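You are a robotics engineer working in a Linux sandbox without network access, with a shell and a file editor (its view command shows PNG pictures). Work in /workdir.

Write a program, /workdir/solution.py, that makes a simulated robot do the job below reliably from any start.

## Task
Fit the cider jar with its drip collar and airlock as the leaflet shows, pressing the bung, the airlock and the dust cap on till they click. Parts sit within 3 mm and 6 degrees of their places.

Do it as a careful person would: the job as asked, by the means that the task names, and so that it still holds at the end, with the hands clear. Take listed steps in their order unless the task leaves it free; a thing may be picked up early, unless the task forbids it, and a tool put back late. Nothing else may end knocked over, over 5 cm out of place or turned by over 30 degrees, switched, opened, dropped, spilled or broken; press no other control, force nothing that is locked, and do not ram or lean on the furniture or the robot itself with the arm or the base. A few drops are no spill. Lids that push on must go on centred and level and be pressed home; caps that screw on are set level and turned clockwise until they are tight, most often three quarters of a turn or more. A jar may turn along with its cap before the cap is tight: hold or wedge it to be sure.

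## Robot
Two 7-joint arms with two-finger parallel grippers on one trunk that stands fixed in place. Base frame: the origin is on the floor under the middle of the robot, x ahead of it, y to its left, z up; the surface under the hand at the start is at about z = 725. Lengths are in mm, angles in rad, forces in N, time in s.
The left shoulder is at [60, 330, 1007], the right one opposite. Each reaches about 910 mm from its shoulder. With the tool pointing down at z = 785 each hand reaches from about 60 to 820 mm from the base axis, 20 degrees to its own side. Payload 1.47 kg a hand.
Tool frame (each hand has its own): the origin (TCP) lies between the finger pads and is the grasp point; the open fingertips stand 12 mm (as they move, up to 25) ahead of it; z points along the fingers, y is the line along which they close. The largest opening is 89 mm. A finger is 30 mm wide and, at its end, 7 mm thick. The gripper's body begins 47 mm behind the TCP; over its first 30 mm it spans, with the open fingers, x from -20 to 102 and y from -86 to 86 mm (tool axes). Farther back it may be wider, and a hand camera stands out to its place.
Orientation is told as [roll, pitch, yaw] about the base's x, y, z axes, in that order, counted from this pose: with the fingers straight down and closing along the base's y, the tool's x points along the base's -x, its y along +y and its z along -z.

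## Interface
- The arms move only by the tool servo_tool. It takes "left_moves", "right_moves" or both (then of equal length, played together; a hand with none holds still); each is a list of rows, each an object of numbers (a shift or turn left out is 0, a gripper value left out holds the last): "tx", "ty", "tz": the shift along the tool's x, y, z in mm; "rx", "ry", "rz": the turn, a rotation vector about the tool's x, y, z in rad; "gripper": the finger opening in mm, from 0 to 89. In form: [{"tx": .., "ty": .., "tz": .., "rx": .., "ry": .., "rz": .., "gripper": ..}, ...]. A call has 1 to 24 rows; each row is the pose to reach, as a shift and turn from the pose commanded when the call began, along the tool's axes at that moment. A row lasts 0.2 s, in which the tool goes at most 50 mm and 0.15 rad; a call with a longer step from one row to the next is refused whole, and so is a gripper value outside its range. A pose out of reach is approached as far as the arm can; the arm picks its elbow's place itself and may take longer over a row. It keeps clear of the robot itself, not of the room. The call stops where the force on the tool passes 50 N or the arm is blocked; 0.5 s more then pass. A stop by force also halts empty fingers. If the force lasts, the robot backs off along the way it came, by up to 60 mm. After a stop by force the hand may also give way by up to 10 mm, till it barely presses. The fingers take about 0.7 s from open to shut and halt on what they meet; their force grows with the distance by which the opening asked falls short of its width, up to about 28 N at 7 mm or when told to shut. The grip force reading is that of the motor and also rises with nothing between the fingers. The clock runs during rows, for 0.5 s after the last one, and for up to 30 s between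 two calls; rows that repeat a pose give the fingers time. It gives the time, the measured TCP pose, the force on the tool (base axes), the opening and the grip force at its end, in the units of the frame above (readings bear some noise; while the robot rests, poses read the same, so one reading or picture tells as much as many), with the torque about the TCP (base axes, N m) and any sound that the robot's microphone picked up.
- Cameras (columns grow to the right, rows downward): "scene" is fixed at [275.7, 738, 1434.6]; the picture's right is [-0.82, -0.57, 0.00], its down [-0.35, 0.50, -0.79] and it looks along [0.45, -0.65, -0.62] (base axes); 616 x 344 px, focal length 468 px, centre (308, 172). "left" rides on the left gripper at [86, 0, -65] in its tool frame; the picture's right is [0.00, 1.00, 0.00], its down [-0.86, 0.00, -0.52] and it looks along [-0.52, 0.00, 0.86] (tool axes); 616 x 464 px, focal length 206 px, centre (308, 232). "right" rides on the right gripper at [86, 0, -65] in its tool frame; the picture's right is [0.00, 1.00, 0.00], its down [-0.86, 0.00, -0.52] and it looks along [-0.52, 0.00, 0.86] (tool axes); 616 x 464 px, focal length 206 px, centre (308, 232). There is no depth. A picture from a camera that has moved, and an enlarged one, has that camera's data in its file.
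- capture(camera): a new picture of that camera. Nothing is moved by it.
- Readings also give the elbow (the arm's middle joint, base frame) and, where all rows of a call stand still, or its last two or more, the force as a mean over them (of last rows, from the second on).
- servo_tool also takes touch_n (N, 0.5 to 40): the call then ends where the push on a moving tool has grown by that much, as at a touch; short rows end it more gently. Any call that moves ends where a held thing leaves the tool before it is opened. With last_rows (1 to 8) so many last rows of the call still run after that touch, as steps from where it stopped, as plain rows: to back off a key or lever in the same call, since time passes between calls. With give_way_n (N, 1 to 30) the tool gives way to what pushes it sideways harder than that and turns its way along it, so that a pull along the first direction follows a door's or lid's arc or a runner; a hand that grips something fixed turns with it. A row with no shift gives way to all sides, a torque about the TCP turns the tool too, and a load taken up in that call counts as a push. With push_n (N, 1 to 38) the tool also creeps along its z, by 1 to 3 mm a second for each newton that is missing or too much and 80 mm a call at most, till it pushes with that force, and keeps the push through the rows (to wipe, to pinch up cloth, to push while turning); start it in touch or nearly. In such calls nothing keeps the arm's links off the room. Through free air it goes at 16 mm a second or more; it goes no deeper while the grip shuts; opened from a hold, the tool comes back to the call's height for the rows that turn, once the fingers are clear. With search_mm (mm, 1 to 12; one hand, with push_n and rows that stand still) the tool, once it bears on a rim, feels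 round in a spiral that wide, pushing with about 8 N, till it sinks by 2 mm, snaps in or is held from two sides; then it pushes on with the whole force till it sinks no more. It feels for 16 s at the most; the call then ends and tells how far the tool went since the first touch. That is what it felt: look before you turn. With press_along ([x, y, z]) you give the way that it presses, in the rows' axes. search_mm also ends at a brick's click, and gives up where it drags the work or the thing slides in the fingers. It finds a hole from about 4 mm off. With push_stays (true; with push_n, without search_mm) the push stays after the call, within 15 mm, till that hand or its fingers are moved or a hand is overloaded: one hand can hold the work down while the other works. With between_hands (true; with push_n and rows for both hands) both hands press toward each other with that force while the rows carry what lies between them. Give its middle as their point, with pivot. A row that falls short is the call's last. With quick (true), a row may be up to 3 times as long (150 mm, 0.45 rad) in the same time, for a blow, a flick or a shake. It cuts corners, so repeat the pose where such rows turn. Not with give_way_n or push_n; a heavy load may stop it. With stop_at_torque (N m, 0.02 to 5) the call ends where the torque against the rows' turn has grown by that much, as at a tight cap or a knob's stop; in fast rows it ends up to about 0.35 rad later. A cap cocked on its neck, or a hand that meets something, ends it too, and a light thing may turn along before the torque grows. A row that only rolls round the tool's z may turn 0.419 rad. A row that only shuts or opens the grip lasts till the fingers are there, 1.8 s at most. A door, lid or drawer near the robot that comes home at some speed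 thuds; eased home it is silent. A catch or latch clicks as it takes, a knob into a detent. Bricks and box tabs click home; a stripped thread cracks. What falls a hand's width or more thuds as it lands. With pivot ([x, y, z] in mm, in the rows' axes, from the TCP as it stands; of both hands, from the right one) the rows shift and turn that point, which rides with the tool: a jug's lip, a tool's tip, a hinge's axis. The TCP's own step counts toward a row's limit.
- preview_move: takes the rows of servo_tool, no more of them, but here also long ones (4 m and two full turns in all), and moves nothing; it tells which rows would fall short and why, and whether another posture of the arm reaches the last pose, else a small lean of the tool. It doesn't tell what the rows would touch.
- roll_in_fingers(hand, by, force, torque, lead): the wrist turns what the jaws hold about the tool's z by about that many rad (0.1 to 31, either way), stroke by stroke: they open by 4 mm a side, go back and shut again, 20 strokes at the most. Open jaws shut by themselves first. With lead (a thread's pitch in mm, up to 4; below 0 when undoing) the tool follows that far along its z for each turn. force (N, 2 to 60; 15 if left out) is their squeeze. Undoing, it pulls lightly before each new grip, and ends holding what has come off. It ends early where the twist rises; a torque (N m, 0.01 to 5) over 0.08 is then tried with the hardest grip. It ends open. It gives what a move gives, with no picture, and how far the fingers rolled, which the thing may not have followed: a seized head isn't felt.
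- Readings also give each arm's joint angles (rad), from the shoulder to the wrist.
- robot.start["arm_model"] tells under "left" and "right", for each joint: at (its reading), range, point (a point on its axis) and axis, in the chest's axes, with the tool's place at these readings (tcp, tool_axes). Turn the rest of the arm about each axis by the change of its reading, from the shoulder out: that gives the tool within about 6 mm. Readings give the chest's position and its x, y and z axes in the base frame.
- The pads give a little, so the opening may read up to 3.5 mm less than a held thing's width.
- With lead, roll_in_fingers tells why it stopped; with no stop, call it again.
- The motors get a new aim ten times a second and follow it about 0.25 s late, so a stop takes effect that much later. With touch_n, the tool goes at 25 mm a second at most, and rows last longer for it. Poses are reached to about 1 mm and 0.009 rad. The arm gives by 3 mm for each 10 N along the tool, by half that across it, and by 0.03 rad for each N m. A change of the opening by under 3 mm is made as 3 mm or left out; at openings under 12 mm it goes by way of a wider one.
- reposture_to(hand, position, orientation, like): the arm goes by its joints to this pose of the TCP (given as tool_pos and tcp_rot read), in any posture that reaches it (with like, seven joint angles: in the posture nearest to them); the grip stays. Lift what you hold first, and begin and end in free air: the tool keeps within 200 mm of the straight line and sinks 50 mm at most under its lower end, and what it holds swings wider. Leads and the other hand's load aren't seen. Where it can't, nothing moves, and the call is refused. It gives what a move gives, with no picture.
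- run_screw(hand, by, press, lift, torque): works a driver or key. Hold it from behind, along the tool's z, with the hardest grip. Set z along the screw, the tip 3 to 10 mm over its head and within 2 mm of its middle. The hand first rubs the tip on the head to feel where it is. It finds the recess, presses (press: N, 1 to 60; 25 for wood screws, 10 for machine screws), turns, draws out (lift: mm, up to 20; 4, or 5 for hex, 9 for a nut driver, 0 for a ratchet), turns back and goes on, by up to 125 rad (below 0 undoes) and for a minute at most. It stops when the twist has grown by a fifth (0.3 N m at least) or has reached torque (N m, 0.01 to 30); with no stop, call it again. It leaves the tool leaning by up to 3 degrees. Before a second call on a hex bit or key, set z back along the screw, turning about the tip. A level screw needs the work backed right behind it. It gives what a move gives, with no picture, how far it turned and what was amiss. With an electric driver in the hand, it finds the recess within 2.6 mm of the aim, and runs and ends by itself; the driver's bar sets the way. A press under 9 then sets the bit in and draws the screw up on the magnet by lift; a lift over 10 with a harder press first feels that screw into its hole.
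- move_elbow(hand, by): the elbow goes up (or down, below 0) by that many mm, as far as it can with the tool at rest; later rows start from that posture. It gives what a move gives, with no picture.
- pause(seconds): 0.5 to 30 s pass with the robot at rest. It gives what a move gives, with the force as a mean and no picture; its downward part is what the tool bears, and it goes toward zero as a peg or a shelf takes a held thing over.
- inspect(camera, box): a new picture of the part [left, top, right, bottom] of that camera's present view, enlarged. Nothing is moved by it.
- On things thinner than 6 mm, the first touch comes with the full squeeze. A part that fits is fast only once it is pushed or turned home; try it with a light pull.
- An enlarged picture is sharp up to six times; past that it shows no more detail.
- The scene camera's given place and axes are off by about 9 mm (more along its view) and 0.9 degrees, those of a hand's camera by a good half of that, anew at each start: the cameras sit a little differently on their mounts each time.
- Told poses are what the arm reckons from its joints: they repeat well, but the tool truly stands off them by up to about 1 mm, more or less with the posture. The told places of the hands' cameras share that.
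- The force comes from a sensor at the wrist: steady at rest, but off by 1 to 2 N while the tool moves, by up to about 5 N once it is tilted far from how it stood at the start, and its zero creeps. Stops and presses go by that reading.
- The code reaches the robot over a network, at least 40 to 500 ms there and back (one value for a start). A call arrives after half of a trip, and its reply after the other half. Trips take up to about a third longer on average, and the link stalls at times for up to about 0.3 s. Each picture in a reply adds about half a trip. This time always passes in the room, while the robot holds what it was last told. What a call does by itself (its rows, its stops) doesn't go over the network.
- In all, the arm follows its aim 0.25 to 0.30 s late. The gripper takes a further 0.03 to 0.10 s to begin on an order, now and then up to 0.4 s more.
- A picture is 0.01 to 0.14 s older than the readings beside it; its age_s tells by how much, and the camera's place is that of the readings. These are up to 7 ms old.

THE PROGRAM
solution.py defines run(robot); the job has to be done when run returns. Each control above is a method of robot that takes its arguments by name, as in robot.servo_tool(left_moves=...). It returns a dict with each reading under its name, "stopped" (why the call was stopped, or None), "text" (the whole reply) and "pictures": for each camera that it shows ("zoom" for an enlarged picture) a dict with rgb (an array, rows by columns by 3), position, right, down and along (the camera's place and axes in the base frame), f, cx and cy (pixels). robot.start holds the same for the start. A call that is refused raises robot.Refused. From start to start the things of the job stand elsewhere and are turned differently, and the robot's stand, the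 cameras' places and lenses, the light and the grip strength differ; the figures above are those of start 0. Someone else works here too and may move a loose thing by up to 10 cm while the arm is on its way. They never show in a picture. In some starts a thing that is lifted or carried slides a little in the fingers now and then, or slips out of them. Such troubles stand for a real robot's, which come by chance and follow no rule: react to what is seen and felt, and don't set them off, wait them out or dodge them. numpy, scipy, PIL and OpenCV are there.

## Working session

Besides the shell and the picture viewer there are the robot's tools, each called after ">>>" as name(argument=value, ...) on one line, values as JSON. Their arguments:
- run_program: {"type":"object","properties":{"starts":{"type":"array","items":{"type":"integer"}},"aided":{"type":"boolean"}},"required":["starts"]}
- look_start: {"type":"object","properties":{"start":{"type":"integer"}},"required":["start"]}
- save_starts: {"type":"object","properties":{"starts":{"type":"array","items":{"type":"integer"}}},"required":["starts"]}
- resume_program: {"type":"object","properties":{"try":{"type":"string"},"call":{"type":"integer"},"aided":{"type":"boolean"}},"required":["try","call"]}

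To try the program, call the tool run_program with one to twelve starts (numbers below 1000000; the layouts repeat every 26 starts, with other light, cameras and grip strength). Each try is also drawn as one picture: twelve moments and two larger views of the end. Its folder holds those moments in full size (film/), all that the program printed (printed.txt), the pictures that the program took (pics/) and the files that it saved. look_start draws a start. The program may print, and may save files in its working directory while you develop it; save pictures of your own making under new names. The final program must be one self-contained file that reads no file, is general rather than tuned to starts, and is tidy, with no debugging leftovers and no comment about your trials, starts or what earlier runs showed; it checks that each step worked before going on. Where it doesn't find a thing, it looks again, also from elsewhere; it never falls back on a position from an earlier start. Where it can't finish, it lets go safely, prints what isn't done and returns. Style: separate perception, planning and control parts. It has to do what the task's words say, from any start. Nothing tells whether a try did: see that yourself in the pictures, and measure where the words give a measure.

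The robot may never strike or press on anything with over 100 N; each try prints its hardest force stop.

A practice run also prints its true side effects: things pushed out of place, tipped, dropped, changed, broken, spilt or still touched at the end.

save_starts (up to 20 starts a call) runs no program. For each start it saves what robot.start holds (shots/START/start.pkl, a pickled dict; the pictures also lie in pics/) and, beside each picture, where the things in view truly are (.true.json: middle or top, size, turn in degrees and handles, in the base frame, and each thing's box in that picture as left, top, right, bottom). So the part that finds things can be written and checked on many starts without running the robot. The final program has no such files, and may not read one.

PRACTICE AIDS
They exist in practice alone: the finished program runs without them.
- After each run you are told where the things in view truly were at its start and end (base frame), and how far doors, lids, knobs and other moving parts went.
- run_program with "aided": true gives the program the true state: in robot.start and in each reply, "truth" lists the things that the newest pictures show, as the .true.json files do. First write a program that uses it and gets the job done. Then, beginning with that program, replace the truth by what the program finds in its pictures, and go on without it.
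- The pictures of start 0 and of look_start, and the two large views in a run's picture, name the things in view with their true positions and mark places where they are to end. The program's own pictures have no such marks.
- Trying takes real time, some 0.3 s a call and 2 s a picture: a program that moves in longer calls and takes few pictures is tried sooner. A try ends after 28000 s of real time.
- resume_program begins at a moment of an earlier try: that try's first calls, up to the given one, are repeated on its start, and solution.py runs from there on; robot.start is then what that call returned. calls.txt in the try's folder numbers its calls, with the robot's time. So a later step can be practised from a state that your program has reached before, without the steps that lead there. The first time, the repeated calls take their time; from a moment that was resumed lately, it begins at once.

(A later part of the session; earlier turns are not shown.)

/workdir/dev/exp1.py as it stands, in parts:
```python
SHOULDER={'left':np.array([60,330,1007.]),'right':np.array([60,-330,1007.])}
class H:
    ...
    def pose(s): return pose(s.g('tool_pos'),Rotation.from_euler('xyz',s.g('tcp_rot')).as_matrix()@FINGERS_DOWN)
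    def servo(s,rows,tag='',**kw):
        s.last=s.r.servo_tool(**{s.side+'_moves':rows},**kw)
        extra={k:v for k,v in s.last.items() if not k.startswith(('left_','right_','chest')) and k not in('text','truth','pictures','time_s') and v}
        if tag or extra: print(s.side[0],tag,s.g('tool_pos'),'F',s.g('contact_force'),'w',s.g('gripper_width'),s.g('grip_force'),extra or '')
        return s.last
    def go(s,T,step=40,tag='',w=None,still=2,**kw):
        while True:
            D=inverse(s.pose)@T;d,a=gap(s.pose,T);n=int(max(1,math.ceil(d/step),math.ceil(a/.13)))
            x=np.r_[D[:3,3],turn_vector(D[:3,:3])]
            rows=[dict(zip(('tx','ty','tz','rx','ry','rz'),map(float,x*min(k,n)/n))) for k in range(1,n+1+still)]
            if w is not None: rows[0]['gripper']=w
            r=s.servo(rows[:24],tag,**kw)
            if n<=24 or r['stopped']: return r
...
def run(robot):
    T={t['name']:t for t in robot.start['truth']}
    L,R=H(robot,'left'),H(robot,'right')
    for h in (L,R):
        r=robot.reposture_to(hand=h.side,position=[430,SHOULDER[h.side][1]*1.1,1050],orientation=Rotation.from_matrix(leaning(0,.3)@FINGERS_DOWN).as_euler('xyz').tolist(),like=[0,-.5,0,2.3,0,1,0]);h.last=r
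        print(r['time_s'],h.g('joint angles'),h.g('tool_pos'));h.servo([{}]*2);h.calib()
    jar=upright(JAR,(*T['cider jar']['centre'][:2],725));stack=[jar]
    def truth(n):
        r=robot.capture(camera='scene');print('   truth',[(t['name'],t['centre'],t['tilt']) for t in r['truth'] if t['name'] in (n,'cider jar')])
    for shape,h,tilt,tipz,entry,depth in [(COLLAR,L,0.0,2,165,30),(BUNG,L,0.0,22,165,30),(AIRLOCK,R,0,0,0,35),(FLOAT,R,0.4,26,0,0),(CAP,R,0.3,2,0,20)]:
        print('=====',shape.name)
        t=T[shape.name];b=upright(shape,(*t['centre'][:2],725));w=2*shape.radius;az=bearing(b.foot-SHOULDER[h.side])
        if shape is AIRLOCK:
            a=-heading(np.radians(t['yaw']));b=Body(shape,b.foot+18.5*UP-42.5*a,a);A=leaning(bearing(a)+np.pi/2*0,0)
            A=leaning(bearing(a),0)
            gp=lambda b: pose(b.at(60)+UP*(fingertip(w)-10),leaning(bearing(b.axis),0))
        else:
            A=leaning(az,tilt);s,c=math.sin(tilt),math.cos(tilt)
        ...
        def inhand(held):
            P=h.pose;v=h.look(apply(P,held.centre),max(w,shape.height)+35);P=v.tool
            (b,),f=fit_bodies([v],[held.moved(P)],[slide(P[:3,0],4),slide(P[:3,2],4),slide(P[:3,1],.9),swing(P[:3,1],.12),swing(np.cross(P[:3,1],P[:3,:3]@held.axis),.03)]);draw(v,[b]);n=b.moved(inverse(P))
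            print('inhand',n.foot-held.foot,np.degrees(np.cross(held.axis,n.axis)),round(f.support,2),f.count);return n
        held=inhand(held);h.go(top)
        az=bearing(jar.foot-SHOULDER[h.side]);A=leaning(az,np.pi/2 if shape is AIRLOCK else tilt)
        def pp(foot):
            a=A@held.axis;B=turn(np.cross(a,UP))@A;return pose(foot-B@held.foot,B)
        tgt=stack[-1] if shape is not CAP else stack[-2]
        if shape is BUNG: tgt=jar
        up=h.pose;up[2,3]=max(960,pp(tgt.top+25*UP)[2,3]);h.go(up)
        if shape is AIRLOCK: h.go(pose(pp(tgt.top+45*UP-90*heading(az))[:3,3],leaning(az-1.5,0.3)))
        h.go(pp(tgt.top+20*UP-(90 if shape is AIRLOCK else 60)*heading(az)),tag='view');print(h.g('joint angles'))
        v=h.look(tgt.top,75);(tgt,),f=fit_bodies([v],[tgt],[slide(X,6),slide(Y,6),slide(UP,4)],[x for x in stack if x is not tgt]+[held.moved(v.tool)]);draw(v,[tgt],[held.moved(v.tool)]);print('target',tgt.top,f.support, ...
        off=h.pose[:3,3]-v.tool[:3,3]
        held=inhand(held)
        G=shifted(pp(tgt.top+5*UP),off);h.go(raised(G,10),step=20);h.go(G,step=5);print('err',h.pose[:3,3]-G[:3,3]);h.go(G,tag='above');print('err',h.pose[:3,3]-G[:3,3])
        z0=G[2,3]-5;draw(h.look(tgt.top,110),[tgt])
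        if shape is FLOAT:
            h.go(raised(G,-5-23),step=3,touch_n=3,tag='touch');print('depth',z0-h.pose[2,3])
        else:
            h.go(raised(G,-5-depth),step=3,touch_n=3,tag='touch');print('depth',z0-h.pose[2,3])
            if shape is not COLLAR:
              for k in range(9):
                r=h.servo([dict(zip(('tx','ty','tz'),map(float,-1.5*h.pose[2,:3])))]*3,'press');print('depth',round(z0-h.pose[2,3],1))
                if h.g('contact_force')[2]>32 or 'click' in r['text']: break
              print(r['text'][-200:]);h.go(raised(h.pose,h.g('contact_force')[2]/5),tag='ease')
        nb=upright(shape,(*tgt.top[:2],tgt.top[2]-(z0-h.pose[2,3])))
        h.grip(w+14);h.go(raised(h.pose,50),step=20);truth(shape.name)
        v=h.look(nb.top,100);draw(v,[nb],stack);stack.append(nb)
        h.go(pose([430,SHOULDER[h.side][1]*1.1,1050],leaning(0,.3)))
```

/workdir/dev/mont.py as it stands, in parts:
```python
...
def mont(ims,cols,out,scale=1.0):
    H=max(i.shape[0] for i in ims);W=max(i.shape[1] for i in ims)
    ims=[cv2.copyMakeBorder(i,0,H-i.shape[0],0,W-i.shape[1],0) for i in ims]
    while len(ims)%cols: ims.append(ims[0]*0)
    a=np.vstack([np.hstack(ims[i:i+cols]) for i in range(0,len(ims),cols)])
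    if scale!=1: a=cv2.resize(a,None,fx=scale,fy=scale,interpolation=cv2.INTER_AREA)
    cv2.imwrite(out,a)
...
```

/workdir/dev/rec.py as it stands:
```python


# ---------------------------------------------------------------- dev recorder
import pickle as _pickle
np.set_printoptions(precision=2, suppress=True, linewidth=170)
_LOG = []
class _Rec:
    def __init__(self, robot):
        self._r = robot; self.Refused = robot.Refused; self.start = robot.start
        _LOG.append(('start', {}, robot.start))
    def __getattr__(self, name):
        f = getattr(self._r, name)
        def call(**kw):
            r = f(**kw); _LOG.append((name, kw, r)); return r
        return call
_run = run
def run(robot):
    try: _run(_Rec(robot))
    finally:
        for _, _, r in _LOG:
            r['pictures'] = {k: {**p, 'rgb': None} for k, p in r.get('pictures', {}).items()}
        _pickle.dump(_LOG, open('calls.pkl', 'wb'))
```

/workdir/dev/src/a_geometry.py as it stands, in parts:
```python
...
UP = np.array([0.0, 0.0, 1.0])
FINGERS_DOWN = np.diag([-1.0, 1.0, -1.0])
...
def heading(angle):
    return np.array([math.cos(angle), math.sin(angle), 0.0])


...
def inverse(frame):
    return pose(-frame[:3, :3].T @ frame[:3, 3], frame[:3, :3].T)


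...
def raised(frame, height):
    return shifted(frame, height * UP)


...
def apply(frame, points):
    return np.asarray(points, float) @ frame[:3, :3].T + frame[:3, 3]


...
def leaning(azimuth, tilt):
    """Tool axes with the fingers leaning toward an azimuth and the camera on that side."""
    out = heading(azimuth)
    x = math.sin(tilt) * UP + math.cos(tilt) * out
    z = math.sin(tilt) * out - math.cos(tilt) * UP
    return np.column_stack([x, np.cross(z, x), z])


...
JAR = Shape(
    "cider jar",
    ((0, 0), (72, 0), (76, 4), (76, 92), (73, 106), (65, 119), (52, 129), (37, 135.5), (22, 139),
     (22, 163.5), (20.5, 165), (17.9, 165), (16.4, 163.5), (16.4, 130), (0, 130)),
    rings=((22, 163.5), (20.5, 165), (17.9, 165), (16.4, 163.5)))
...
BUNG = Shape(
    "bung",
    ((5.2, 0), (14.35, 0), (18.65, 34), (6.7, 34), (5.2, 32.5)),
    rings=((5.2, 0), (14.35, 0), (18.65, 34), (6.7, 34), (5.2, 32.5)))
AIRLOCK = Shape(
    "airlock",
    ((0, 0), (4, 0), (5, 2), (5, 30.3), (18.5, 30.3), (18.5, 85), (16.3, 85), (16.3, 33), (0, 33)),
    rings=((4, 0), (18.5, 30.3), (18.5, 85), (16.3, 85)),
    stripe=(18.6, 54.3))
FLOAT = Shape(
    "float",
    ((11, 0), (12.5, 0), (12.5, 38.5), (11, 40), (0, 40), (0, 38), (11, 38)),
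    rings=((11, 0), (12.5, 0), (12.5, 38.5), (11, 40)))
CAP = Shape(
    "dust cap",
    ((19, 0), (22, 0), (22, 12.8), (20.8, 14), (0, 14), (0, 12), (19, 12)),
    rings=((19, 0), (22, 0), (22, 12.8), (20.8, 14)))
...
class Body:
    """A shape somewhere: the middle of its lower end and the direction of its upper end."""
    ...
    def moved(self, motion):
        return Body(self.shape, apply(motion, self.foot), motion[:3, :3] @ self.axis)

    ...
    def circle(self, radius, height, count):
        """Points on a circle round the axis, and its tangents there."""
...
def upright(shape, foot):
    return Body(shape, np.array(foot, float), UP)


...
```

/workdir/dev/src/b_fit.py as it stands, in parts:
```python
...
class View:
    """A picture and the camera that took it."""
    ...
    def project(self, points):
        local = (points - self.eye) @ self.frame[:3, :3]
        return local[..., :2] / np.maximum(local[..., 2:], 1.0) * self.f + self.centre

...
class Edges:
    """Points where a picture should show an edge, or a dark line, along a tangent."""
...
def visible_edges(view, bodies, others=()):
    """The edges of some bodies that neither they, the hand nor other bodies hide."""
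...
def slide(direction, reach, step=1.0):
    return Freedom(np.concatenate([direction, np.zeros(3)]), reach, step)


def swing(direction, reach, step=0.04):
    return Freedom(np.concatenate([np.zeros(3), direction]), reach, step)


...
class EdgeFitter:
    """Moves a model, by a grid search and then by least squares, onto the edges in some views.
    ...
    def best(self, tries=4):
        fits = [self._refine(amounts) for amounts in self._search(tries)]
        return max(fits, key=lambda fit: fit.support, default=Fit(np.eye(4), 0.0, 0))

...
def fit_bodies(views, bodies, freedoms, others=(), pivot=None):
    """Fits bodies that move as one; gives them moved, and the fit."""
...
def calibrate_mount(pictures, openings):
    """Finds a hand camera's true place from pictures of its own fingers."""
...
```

View /workdir/runs/006_start22/film.png

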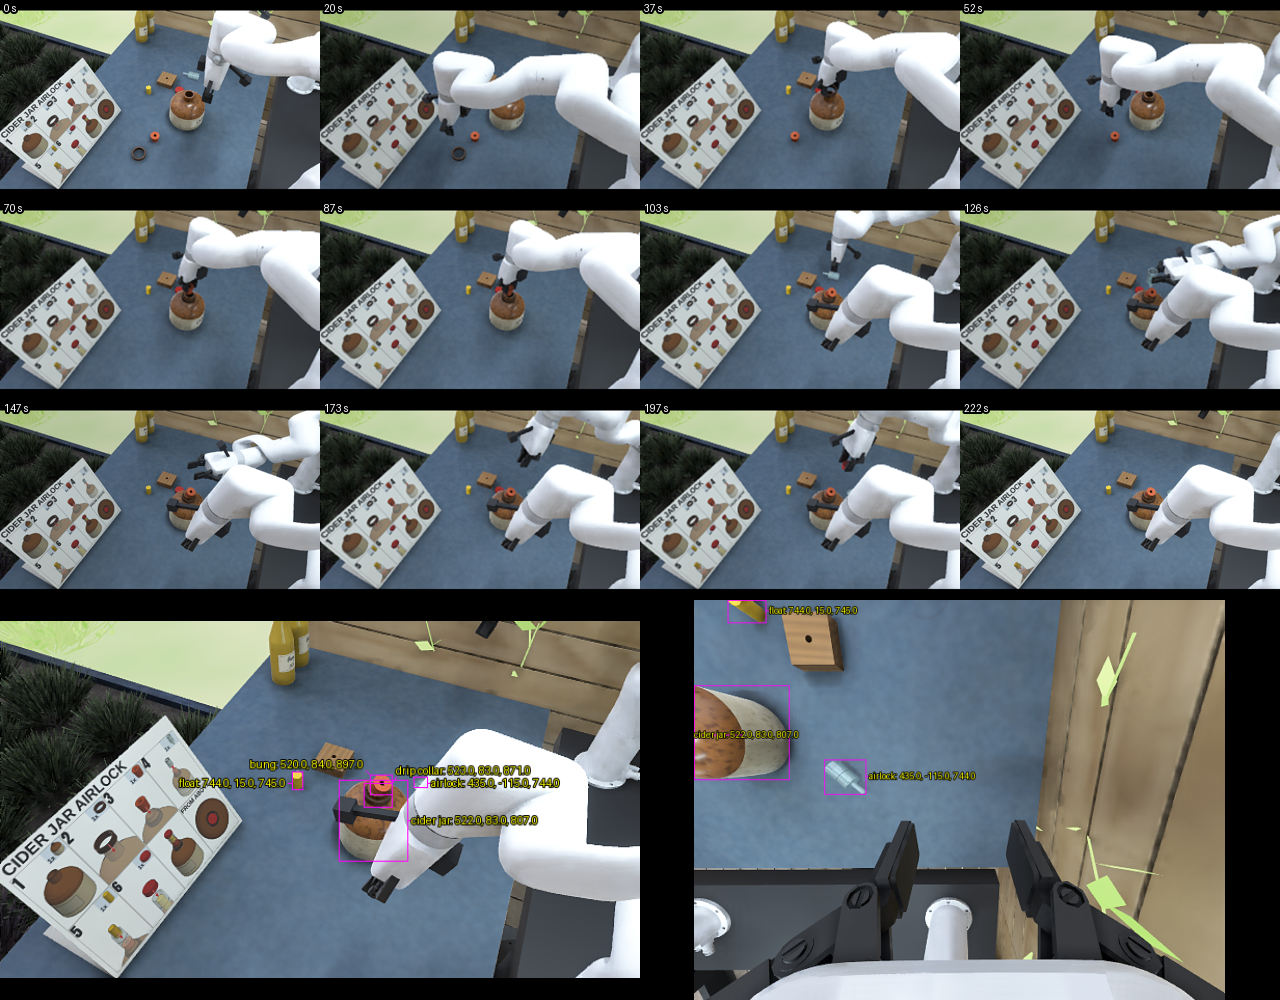

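```bash
cd /workdir; cat > dev/mf.py <<'E'
import sys,cv2,glob
sys.path.insert(0,'dev');from mont import mont
d=glob.glob(f'runs/{sys.argv[1]}_*')[0];ims=[]
for i in eval(sys.argv[2]):
    f=glob.glob(f'{d}/fit{i:02d}*.png')[0] if isinstance(i,int) else glob.glob(f'{d}/pics/{i}*.png')[0]
    im=cv2.imread(f);cv2.putText(im,f.split('/')[-1][:-4],(5,22),0,0.7,(0,255,255),2);ims.append(im)
mont(ims,int(sys.argv[3]),'dev/a.png',float(sys.argv[4]))
E
python3 dev/mf.py 006 "[2,3,6,7,8,9,10,11,14,15,16,17]" 4 0.7
```

```text
(no output)
```

View /workdir/dev/a.png

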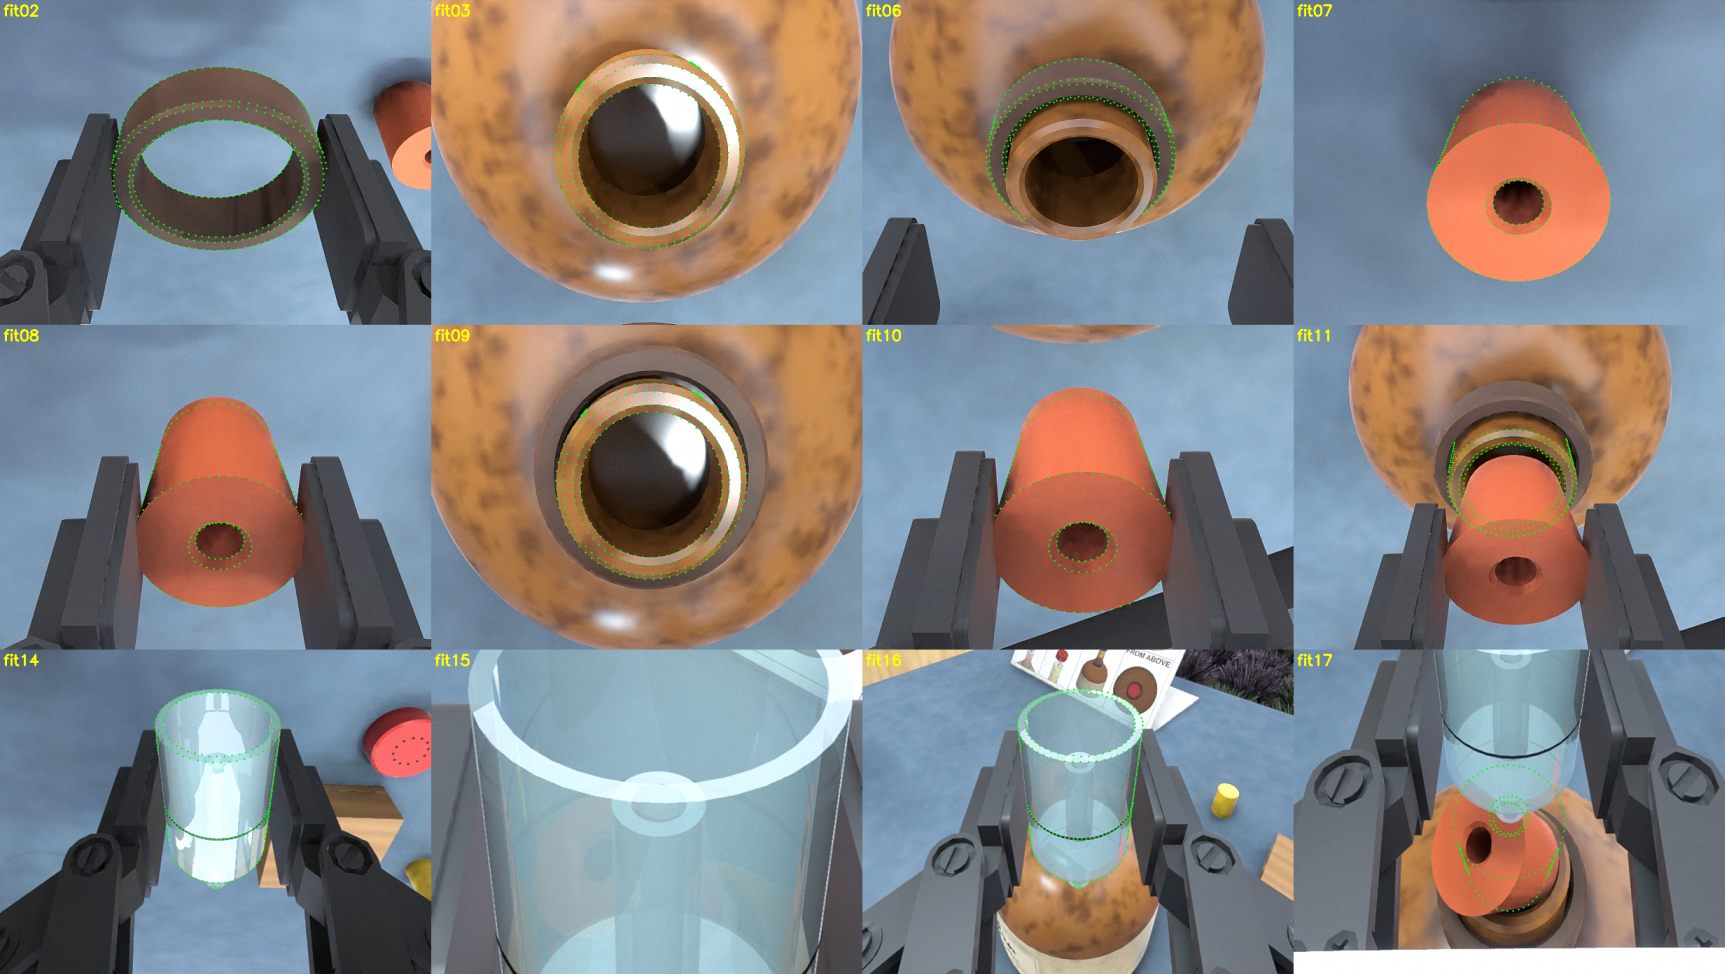

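```bash
cd /workdir; df -h . | tail -1; du -sh runs/006_start22; cat > dev/load.py <<'E'
import pickle,glob,cv2,json,numpy as np
def load(run):
    d=glob.glob(f'/workdir/runs/{run}_*')[0];L=pickle.load(open(d+'/calls.pkl','rb'))
    fs=[f for f in sorted(glob.glob(d+'/pics/*.png')) if not f.split('/')[-1].startswith('000')];k=0;pics=[];state=dict(L[0][2])
    for i,(n,kw,r) in enumerate(L):
        if 'left_tool_pos' in r: state=r
        if i==0: continue
        for c,p in r['pictures'].items():
            p['file']=fs[k];k+=1;p['cam']=kw.get('camera');p['state']=state;p['call']=i;p['truth']=r.get('truth');pics.append(p)
    assert k==len(fs),(k,len(fs))
    return L,pics
def rgb(p):
    if p['rgb'] is None: p['rgb']=cv2.imread(p['file'])[:,:,::-1].copy()
    return p
E
cat > dev/t4.py <<'E'
import sys;sys.path.insert(0,'dev');from load import *;from mont import mont
exec(open('dev/src/a_geometry.py').read()+open('dev/src/b_fit.py').read())
np.set_printoptions(precision=2,suppress=True,linewidth=170)
L,P=load('006');P=[rgb(p) for p in P if p['cam']=='left']
m,_=calibrate_mount(P[:2],[p['state']['left_gripper_width']+.1 for p in P[:2]])
ims=[]
for k in (9,11,12):
    p=P[k];v=View(p,m,p['state']['left_gripper_width']);T=v.tool
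    print(v.opening,[(t['centre'],t['tilt']) for t in p['truth'] if t['name']=='bung'],[apply(inverse(T),t['centre']) for t in p['truth'] if t['name']=='bung'])
    b=Body(BUNG,np.array([0,0,46.]),-UP).moved(T)
    (b,),f=fit_bodies([v],[b],[slide(T[:3,0],7),slide(T[:3,2],7),slide(T[:3,1],.9),swing(T[:3,1],.5)],pivot=b.top)
    n=b.moved(inverse(T));print(n.top,n.centre,np.degrees(np.arcsin(n.axis[:2])),f.support)
    im=v.rgb[:,:,::-1].copy()
    for u in v.project(visible_edges(v,[b]).points): cv2.circle(im,tuple(np.round(u).astype(int)),1,(0,255,0),-1)
    ims.append(im)
mont(ims,3,'dev/a.png')
E
python3 dev/t4.py
```

```text
/dev/vda        252G  1.6G   80G   2% /
32M	runs/006_start22
34.4 [([603.0, 248.0, 800.0], 0)] [array([-0.2 , -0.28, 30.88])]
[-4.85  0.18 17.2 ] [-5.6   0.18 34.18] [ 2.52 -0.01] 0.6378662141110155
34.4 [([473.0, 109.0, 930.0], 2)] [array([-0.84,  0.58, 30.85])]
[-5.06  0.23 17.42] [-5.87  0.23 34.4 ] [ 2.72 -0.  ] 0.6422331152320128
37.2 [([527.0, 81.0, 917.0], 3)] [array([-0.39, -0.41, 30.25])]
[-0.61  0.01 13.1 ] [-0.76  0.01 30.1 ] [0.52 0.  ] 0.8084794103399211
```

View /workdir/dev/a.png

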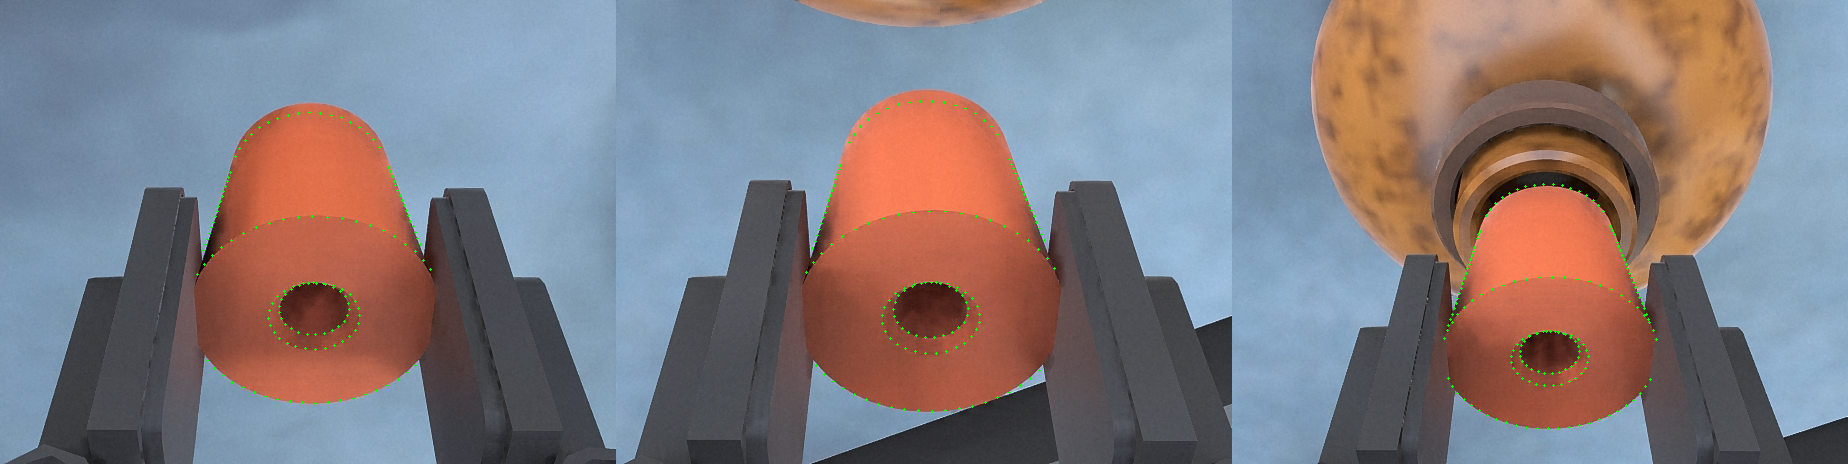

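```bash
cd /workdir; cat > dev/t4.py <<'E'
import sys;sys.path.insert(0,'dev');from load import *;from mont import mont
exec(open('dev/src/a_geometry.py').read()+open('dev/src/b_fit.py').read())
np.set_printoptions(precision=2,suppress=True,linewidth=170)
L,P=load('006');P=[rgb(p) for p in P if p['cam']=='left']
m,_=calibrate_mount(P[:2],[p['state']['left_gripper_width']+.1 for p in P[:2]])
ims=[]
for k in (9,11):
  p=P[k];v=View(p,m,p['state']['left_gripper_width']);T=v.tool
  for sx,sy in [(1,1),(.96,.96),(.922,.922),(.96,.922),(1,.922),(1,.95),(1.04,.922)]:
    b=Body(BUNG,np.array([0,0,47.5]),-UP).moved(T)
    def eo(view,M):
        e=visible_edges(view,[b.moved(M)]);c=apply(M,b.centre);S=T[:3,:3]@np.diag([sx,sy,1])@T[:3,:3].T
        return Edges((e.points-c)@S+c,e.tangents@S,e.dark)
    f=EdgeFitter([v],eo,b.top,[slide(T[:3,0],7),slide(T[:3,2],7),slide(T[:3,1],.9),swing(T[:3,1],.2)]).best()
    n=b.moved(f.motion).moved(inverse(T));print(sx,sy,n.centre,np.degrees(np.arcsin(n.axis[:2])),round(f.support,2))
for i,(n,kw,r) in enumerate(L):
    if n=='servo_tool' and 'left_moves' in kw and 30<r['left_gripper_width']<38 and i<62: print(i,r['left_tool_pos'],r['left_gripper_width'],r['left_grip_force'])
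print([r['stopped'] for _,_,r in L if r['stopped']][0])
E
python3 dev/t4.py
```

```text
1 1 [-5.53  0.19 34.13] [ 2.5  -0.01] 0.64
0.96 0.96 [-2.05  0.03 31.03] [ 2.46 -0.01] 0.64
0.922 0.922 [ 1.34 -0.09 28.04] [ 2.36 -0.01] 0.73
0.96 0.922 [ 0.3  -0.06 29.11] [ 1.58 -0.01] 0.84
1 0.922 [-0.34 -0.03 29.92] [ 0.41 -0.01] 0.77
1 0.95 [-1.9   0.04 31.25] [ 0.85 -0.01] 0.84
1.04 0.922 [-0.41 -0.01 30.36] [-1.27 -0.01] 0.72
1 1 [-5.85  0.22 34.37] [ 2.75 -0.  ] 0.64
0.96 0.96 [-2.34  0.06 31.25] [ 2.76 -0.  ] 0.65
0.922 0.922 [ 1.4  -0.09 28.01] [ 2.32 -0.  ] 0.72
0.96 0.922 [ 0.33 -0.04 29.1 ] [ 1.59 -0.  ] 0.84
1 0.922 [-0.24 -0.01 29.88] [ 0.3 -0. ] 0.77
1 0.95 [-1.87  0.05 31.25] [ 0.8 -0. ] 0.84
1.04 0.922 [-0.36 -0.   30.35] [-1.35 -0.  ] 0.71
39 [603.1, 246.8, 772.5] 34.4 14.7
40 [603.3, 247.4, 830.8] 34.4 15.0
42 [603.4, 247.6, 960.8] 34.4 15.3
43 [603.3, 247.7, 966.1] 34.4 14.8
44 [472.5, 109.3, 960.7] 34.4 14.8
47 [525.7, 80.9, 957.3] 34.4 14.6
48 [526.3, 80.8, 946.2] 37.2 21.6
49 [525.8, 80.8, 947.1] 37.2 27.0
51 [525.1, 80.7, 936.7] 37.2 27.8
52 [525.1, 80.7, 936.6] 37.2 27.5
53 [525.2, 80.5, 936.7] 37.2 27.8
54 [525.3, 80.5, 936.7] 37.2 27.1
55 [525.4, 80.5, 936.6] 37.2 27.8
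56 [525.5, 80.5, 936.6] 37.2 27.7
57 [525.6, 80.6, 936.6] 37.2 27.9
58 [525.7, 80.7, 936.5] 37.2 27.9
59 [525.8, 80.8, 936.4] 37.2 27.0
60 [526.0, 80.7, 936.5] 37.2 27.2
61 [526.2, 80.7, 936.7] 37.2 27.3
stopped in row 14 (left hand): the force on the tool changed by as much as was asked; the commanded pose now lies on the row's line, as far along as the tool got
```

```bash
cd /workdir; python3 - <<'E'
import re
s=open('dev/exp1.py').read()
s=s.replace("if not k.startswith(('left_','right_','chest'))","if not k.startswith(('left_','right_','chest')) and 'allow' not in k").replace("extra or '')","str(extra)[:110] if extra else '')")
s=s.replace("""            (b,),f=fit_bodies([v],[held.moved(P)],[slide(P[:3,0],4),slide(P[:3,2],4),slide(P[:3,1],.9),swing(P[:3,1],.12),swing(np.cross(P[:3,1],P[:3,:3]@held.axis),.03)]);draw""",
"""            b=held.moved(P);sy=min(1,(v.opening+.5)/w) if shape is BUNG else 1
            def eo(view,M):
                e=visible_edges(view,[b.moved(M)]);c=apply(M,b.centre);S=P[:3,:3]@np.diag([1,sy,1])@P[:3,:3].T
                return Edges((e.points-c)@S+c,e.tangents@S,e.dark)
            f=EdgeFitter([v],eo,b.centre,[slide(P[:3,0],4),slide(P[:3,2],4),slide(P[:3,1],.9),swing(P[:3,1],.12),swing(np.cross(P[:3,1],P[:3,:3]@held.axis),.03)]).best();b=b.moved(f.motion);draw""")
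s=s.replace("tgt.top+20*UP-(90 if shape is AIRLOCK else 60)*heading(az)","tgt.top+(15 if shape is AIRLOCK else 20)*UP-(-14 if shape is AIRLOCK else 60)*heading(az)")
s=s.replace("        h.go(pose([430,SHOULDER[h.side][1]*1.1,1050],leaning(0,.3)))","        h.go(raised(h.pose,30));rest(h)")
s=s.replace("    jar=upright(JAR","""    def rest(h): h.last=robot.reposture_to(hand=h.side,position=[430,SHOULDER[h.side][1]*1.1,1050],orientation=Rotation.from_matrix(leaning(0,.3)@FINGERS_DOWN).as_euler('xyz').tolist(),like=[0,-.5,0,2.3,0,1,0])
    jar=upright(JAR""")
s=s.replace("for k in range(9):","for k in range(14):").replace("-1.5*h.pose","-2*h.pose").replace("print(r['text'][-200:]);","")
s=s.replace("(FLOAT,R,0.4,26,0,0),(CAP,R,0.3,2,0,20)","(FLOAT,R,0.45,28,0,0),(CAP,R,0.45,2,0,20)").replace("-5-23","-5-25")
open('dev/exp1.py','w').write(s)
E
cat dev/src/a_geometry.py dev/src/b_fit.py dev/exp1.py dev/rec.py > solution.py; echo 'print()' > /dev/null
```

```text
(no output)
```

>>> run_program(starts=[22], aided=true)

```text
start 22: the program ran to its end; ended at 259 s after 174 calls; force stops 0; side effects: none; picture: runs/007_start22/film.png
truly, at the start (base frame, mm): cider jar middle [522.0, 83.0, 807.0], turned -107.0 degrees; drip collar middle [634.0, 339.0, 733.0], turned -73.0 degrees; float middle [744.0, 15.0, 745.0], turned 145.0 degrees; bung middle [603.0, 248.0, 742.0], turned -81.0 degrees; airlock middle [588.0, -172.0, 743.0], turned 4.0 degrees; dust cap middle [607.0, -55.0, 732.0], turned -107.0 degrees; airlock holder middle [690.0, -90.0, 739.0], turned -90.0 degrees
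truly, at the end (base frame, mm): cider jar middle [523.0, 83.0, 807.0], turned -107.0 degrees; drip collar middle [522.0, 83.0, 871.0], turned -97.0 degrees; float middle [376.0, -39.0, 738.0], turned -136.0 degrees; bung middle [521.0, 85.0, 900.0], turned -114.0 degrees; airlock middle [626.0, -266.0, 744.0], turned -64.0 degrees; dust cap middle [518.0, 86.0, 920.0], turned -91.0 degrees
7.4 
[0.358, -0.019, 0.367, 2.054, 0.005, 0.656, -0.007]
target [518.9   81.82 951.97] 0.33505539354190494 110
inhand [ 0.5   0.09 -0.14] [-0.13  1.66 -0.06] 0.94 125
err [-0.45 -0.24 -0.05]
r above [521.7, 85.2, 1014.5] F [0.1, 0.0, 0.3] w 24.8 27.2 
err [0.45 0.36 0.05]
r touch [521.3, 84.8, 983.9] F [-0.2, 0.1, 0.4] w 24.8 27.4 
depth 25.553667114616132
r grip 39 [521.4, 84.8, 984.0] F [-0.1, 0.1, 0.2] w 38.8 0.2 
   truth [('cider jar', [523.0, 83.0, 807.0], 0), ('float', [376.0, -39.0, 738.0], 90)]
===== dust cap
[0.358, 0.459, 0.098, 2.061, -0.148, 0.175, 0.113]
fit [608.23 -56.8  731.32] 0.8612709440321474
r down [610.5, -54.3, 754.8] F [0.1, -0.1, 0.5] w 60.0 0.1 
r grip 36 [610.5, -54.3, 754.9] F [0.2, -0.1, 0.5] w 43.6 27.2 
r lift [609.5, -54.5, 815.4] F [0.1, -0.1, 0.1] w 43.6 28.0 
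inhand [-0.71  0.04  0.01] [-0.14  0.11 -0.07] 0.77 161
r view [481.7, 43.5, 1001.2] F [-0.1, -0.1, 0.2] w 43.6 27.8 
[0.421, 0.005, 0.302, 2.105, 0.012, 0.583, -0.014]
target [519.15  80.97 946.64] 0.3820661740119266 110
inhand [-0.07 -0.02  0.06] [ 0.11 -0.18  0.05] 0.83 160
err [ 0.06 -0.11  0.24]
r above [520.7, 83.9, 982.8] F [-0.1, -0.1, 0.3] w 43.6 27.7 
err [-0.04 -0.01  0.14]
r touch [520.4, 83.9, 957.8] F [-0.1, 0.0, 0.2] w 43.6 27.1 
depth 19.855414589401448
r press [520.6, 83.8, 955.8] F [0.0, -0.1, 0.3] w 43.6 28.0 
depth 21.9
r press [520.8, 84.1, 953.1] F [-0.1, -0.1, 0.4] w 43.6 26.5 
depth 24.6
r press [520.8, 83.8, 951.1] F [-0.3, 0.0, 0.3] w 43.6 27.4 
depth 26.6
r press [521.0, 84.0, 949.2] F [-0.1, -0.1, 0.2] w 43.6 27.6 
depth 28.5
r press [521.2, 84.3, 948.0] F [0.5, 0.8, 1.9] w 43.6 27.6 
depth 29.7
r press [520.9, 84.3, 947.6] F [1.5, 1.3, 3.2] w 43.6 27.0 
depth 30.1
r press [521.4, 85.6, 946.5] F [1.2, 1.4, 4.0] w 43.6 27.4 
depth 31.2
r press [521.3, 85.9, 945.3] F [1.0, 2.3, 4.9] w 43.6 27.8 
depth 32.4
r press [520.8, 86.1, 944.0] F [1.6, 2.4, 5.6] w 43.6 26.8 
depth 33.7
r press [520.6, 86.4, 943.6] F [0.0, 2.4, 7.1] w 43.6 27.6 
depth 34.1
r press [520.3, 87.0, 943.0] F [-1.0, 1.4, 9.7] w 43.6 27.4 
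depth 34.7
r press [520.2, 87.1, 942.9] F [-2.2, 1.0, 12.3] w 43.6 27.3 
depth 34.8
r press [520.1, 87.1, 942.8] F [-3.2, 0.1, 14.8] w 43.6 27.6 
depth 34.9
r press [520.3, 87.2, 942.7] F [-3.8, -0.7, 17.2] w 43.6 27.6 
depth 35.0
r ease [520.4, 87.1, 942.8] F [-2.2, 1.0, 12.5] w 43.6 27.8 
r grip 58 [520.1, 87.1, 943.0] F [0.0, -0.1, 0.4] w 58.0 0.1 
   truth [('cider jar', [523.0, 83.0, 807.0], 0), ('dust cap', [518.0, 86.0, 920.0], 5)]
```

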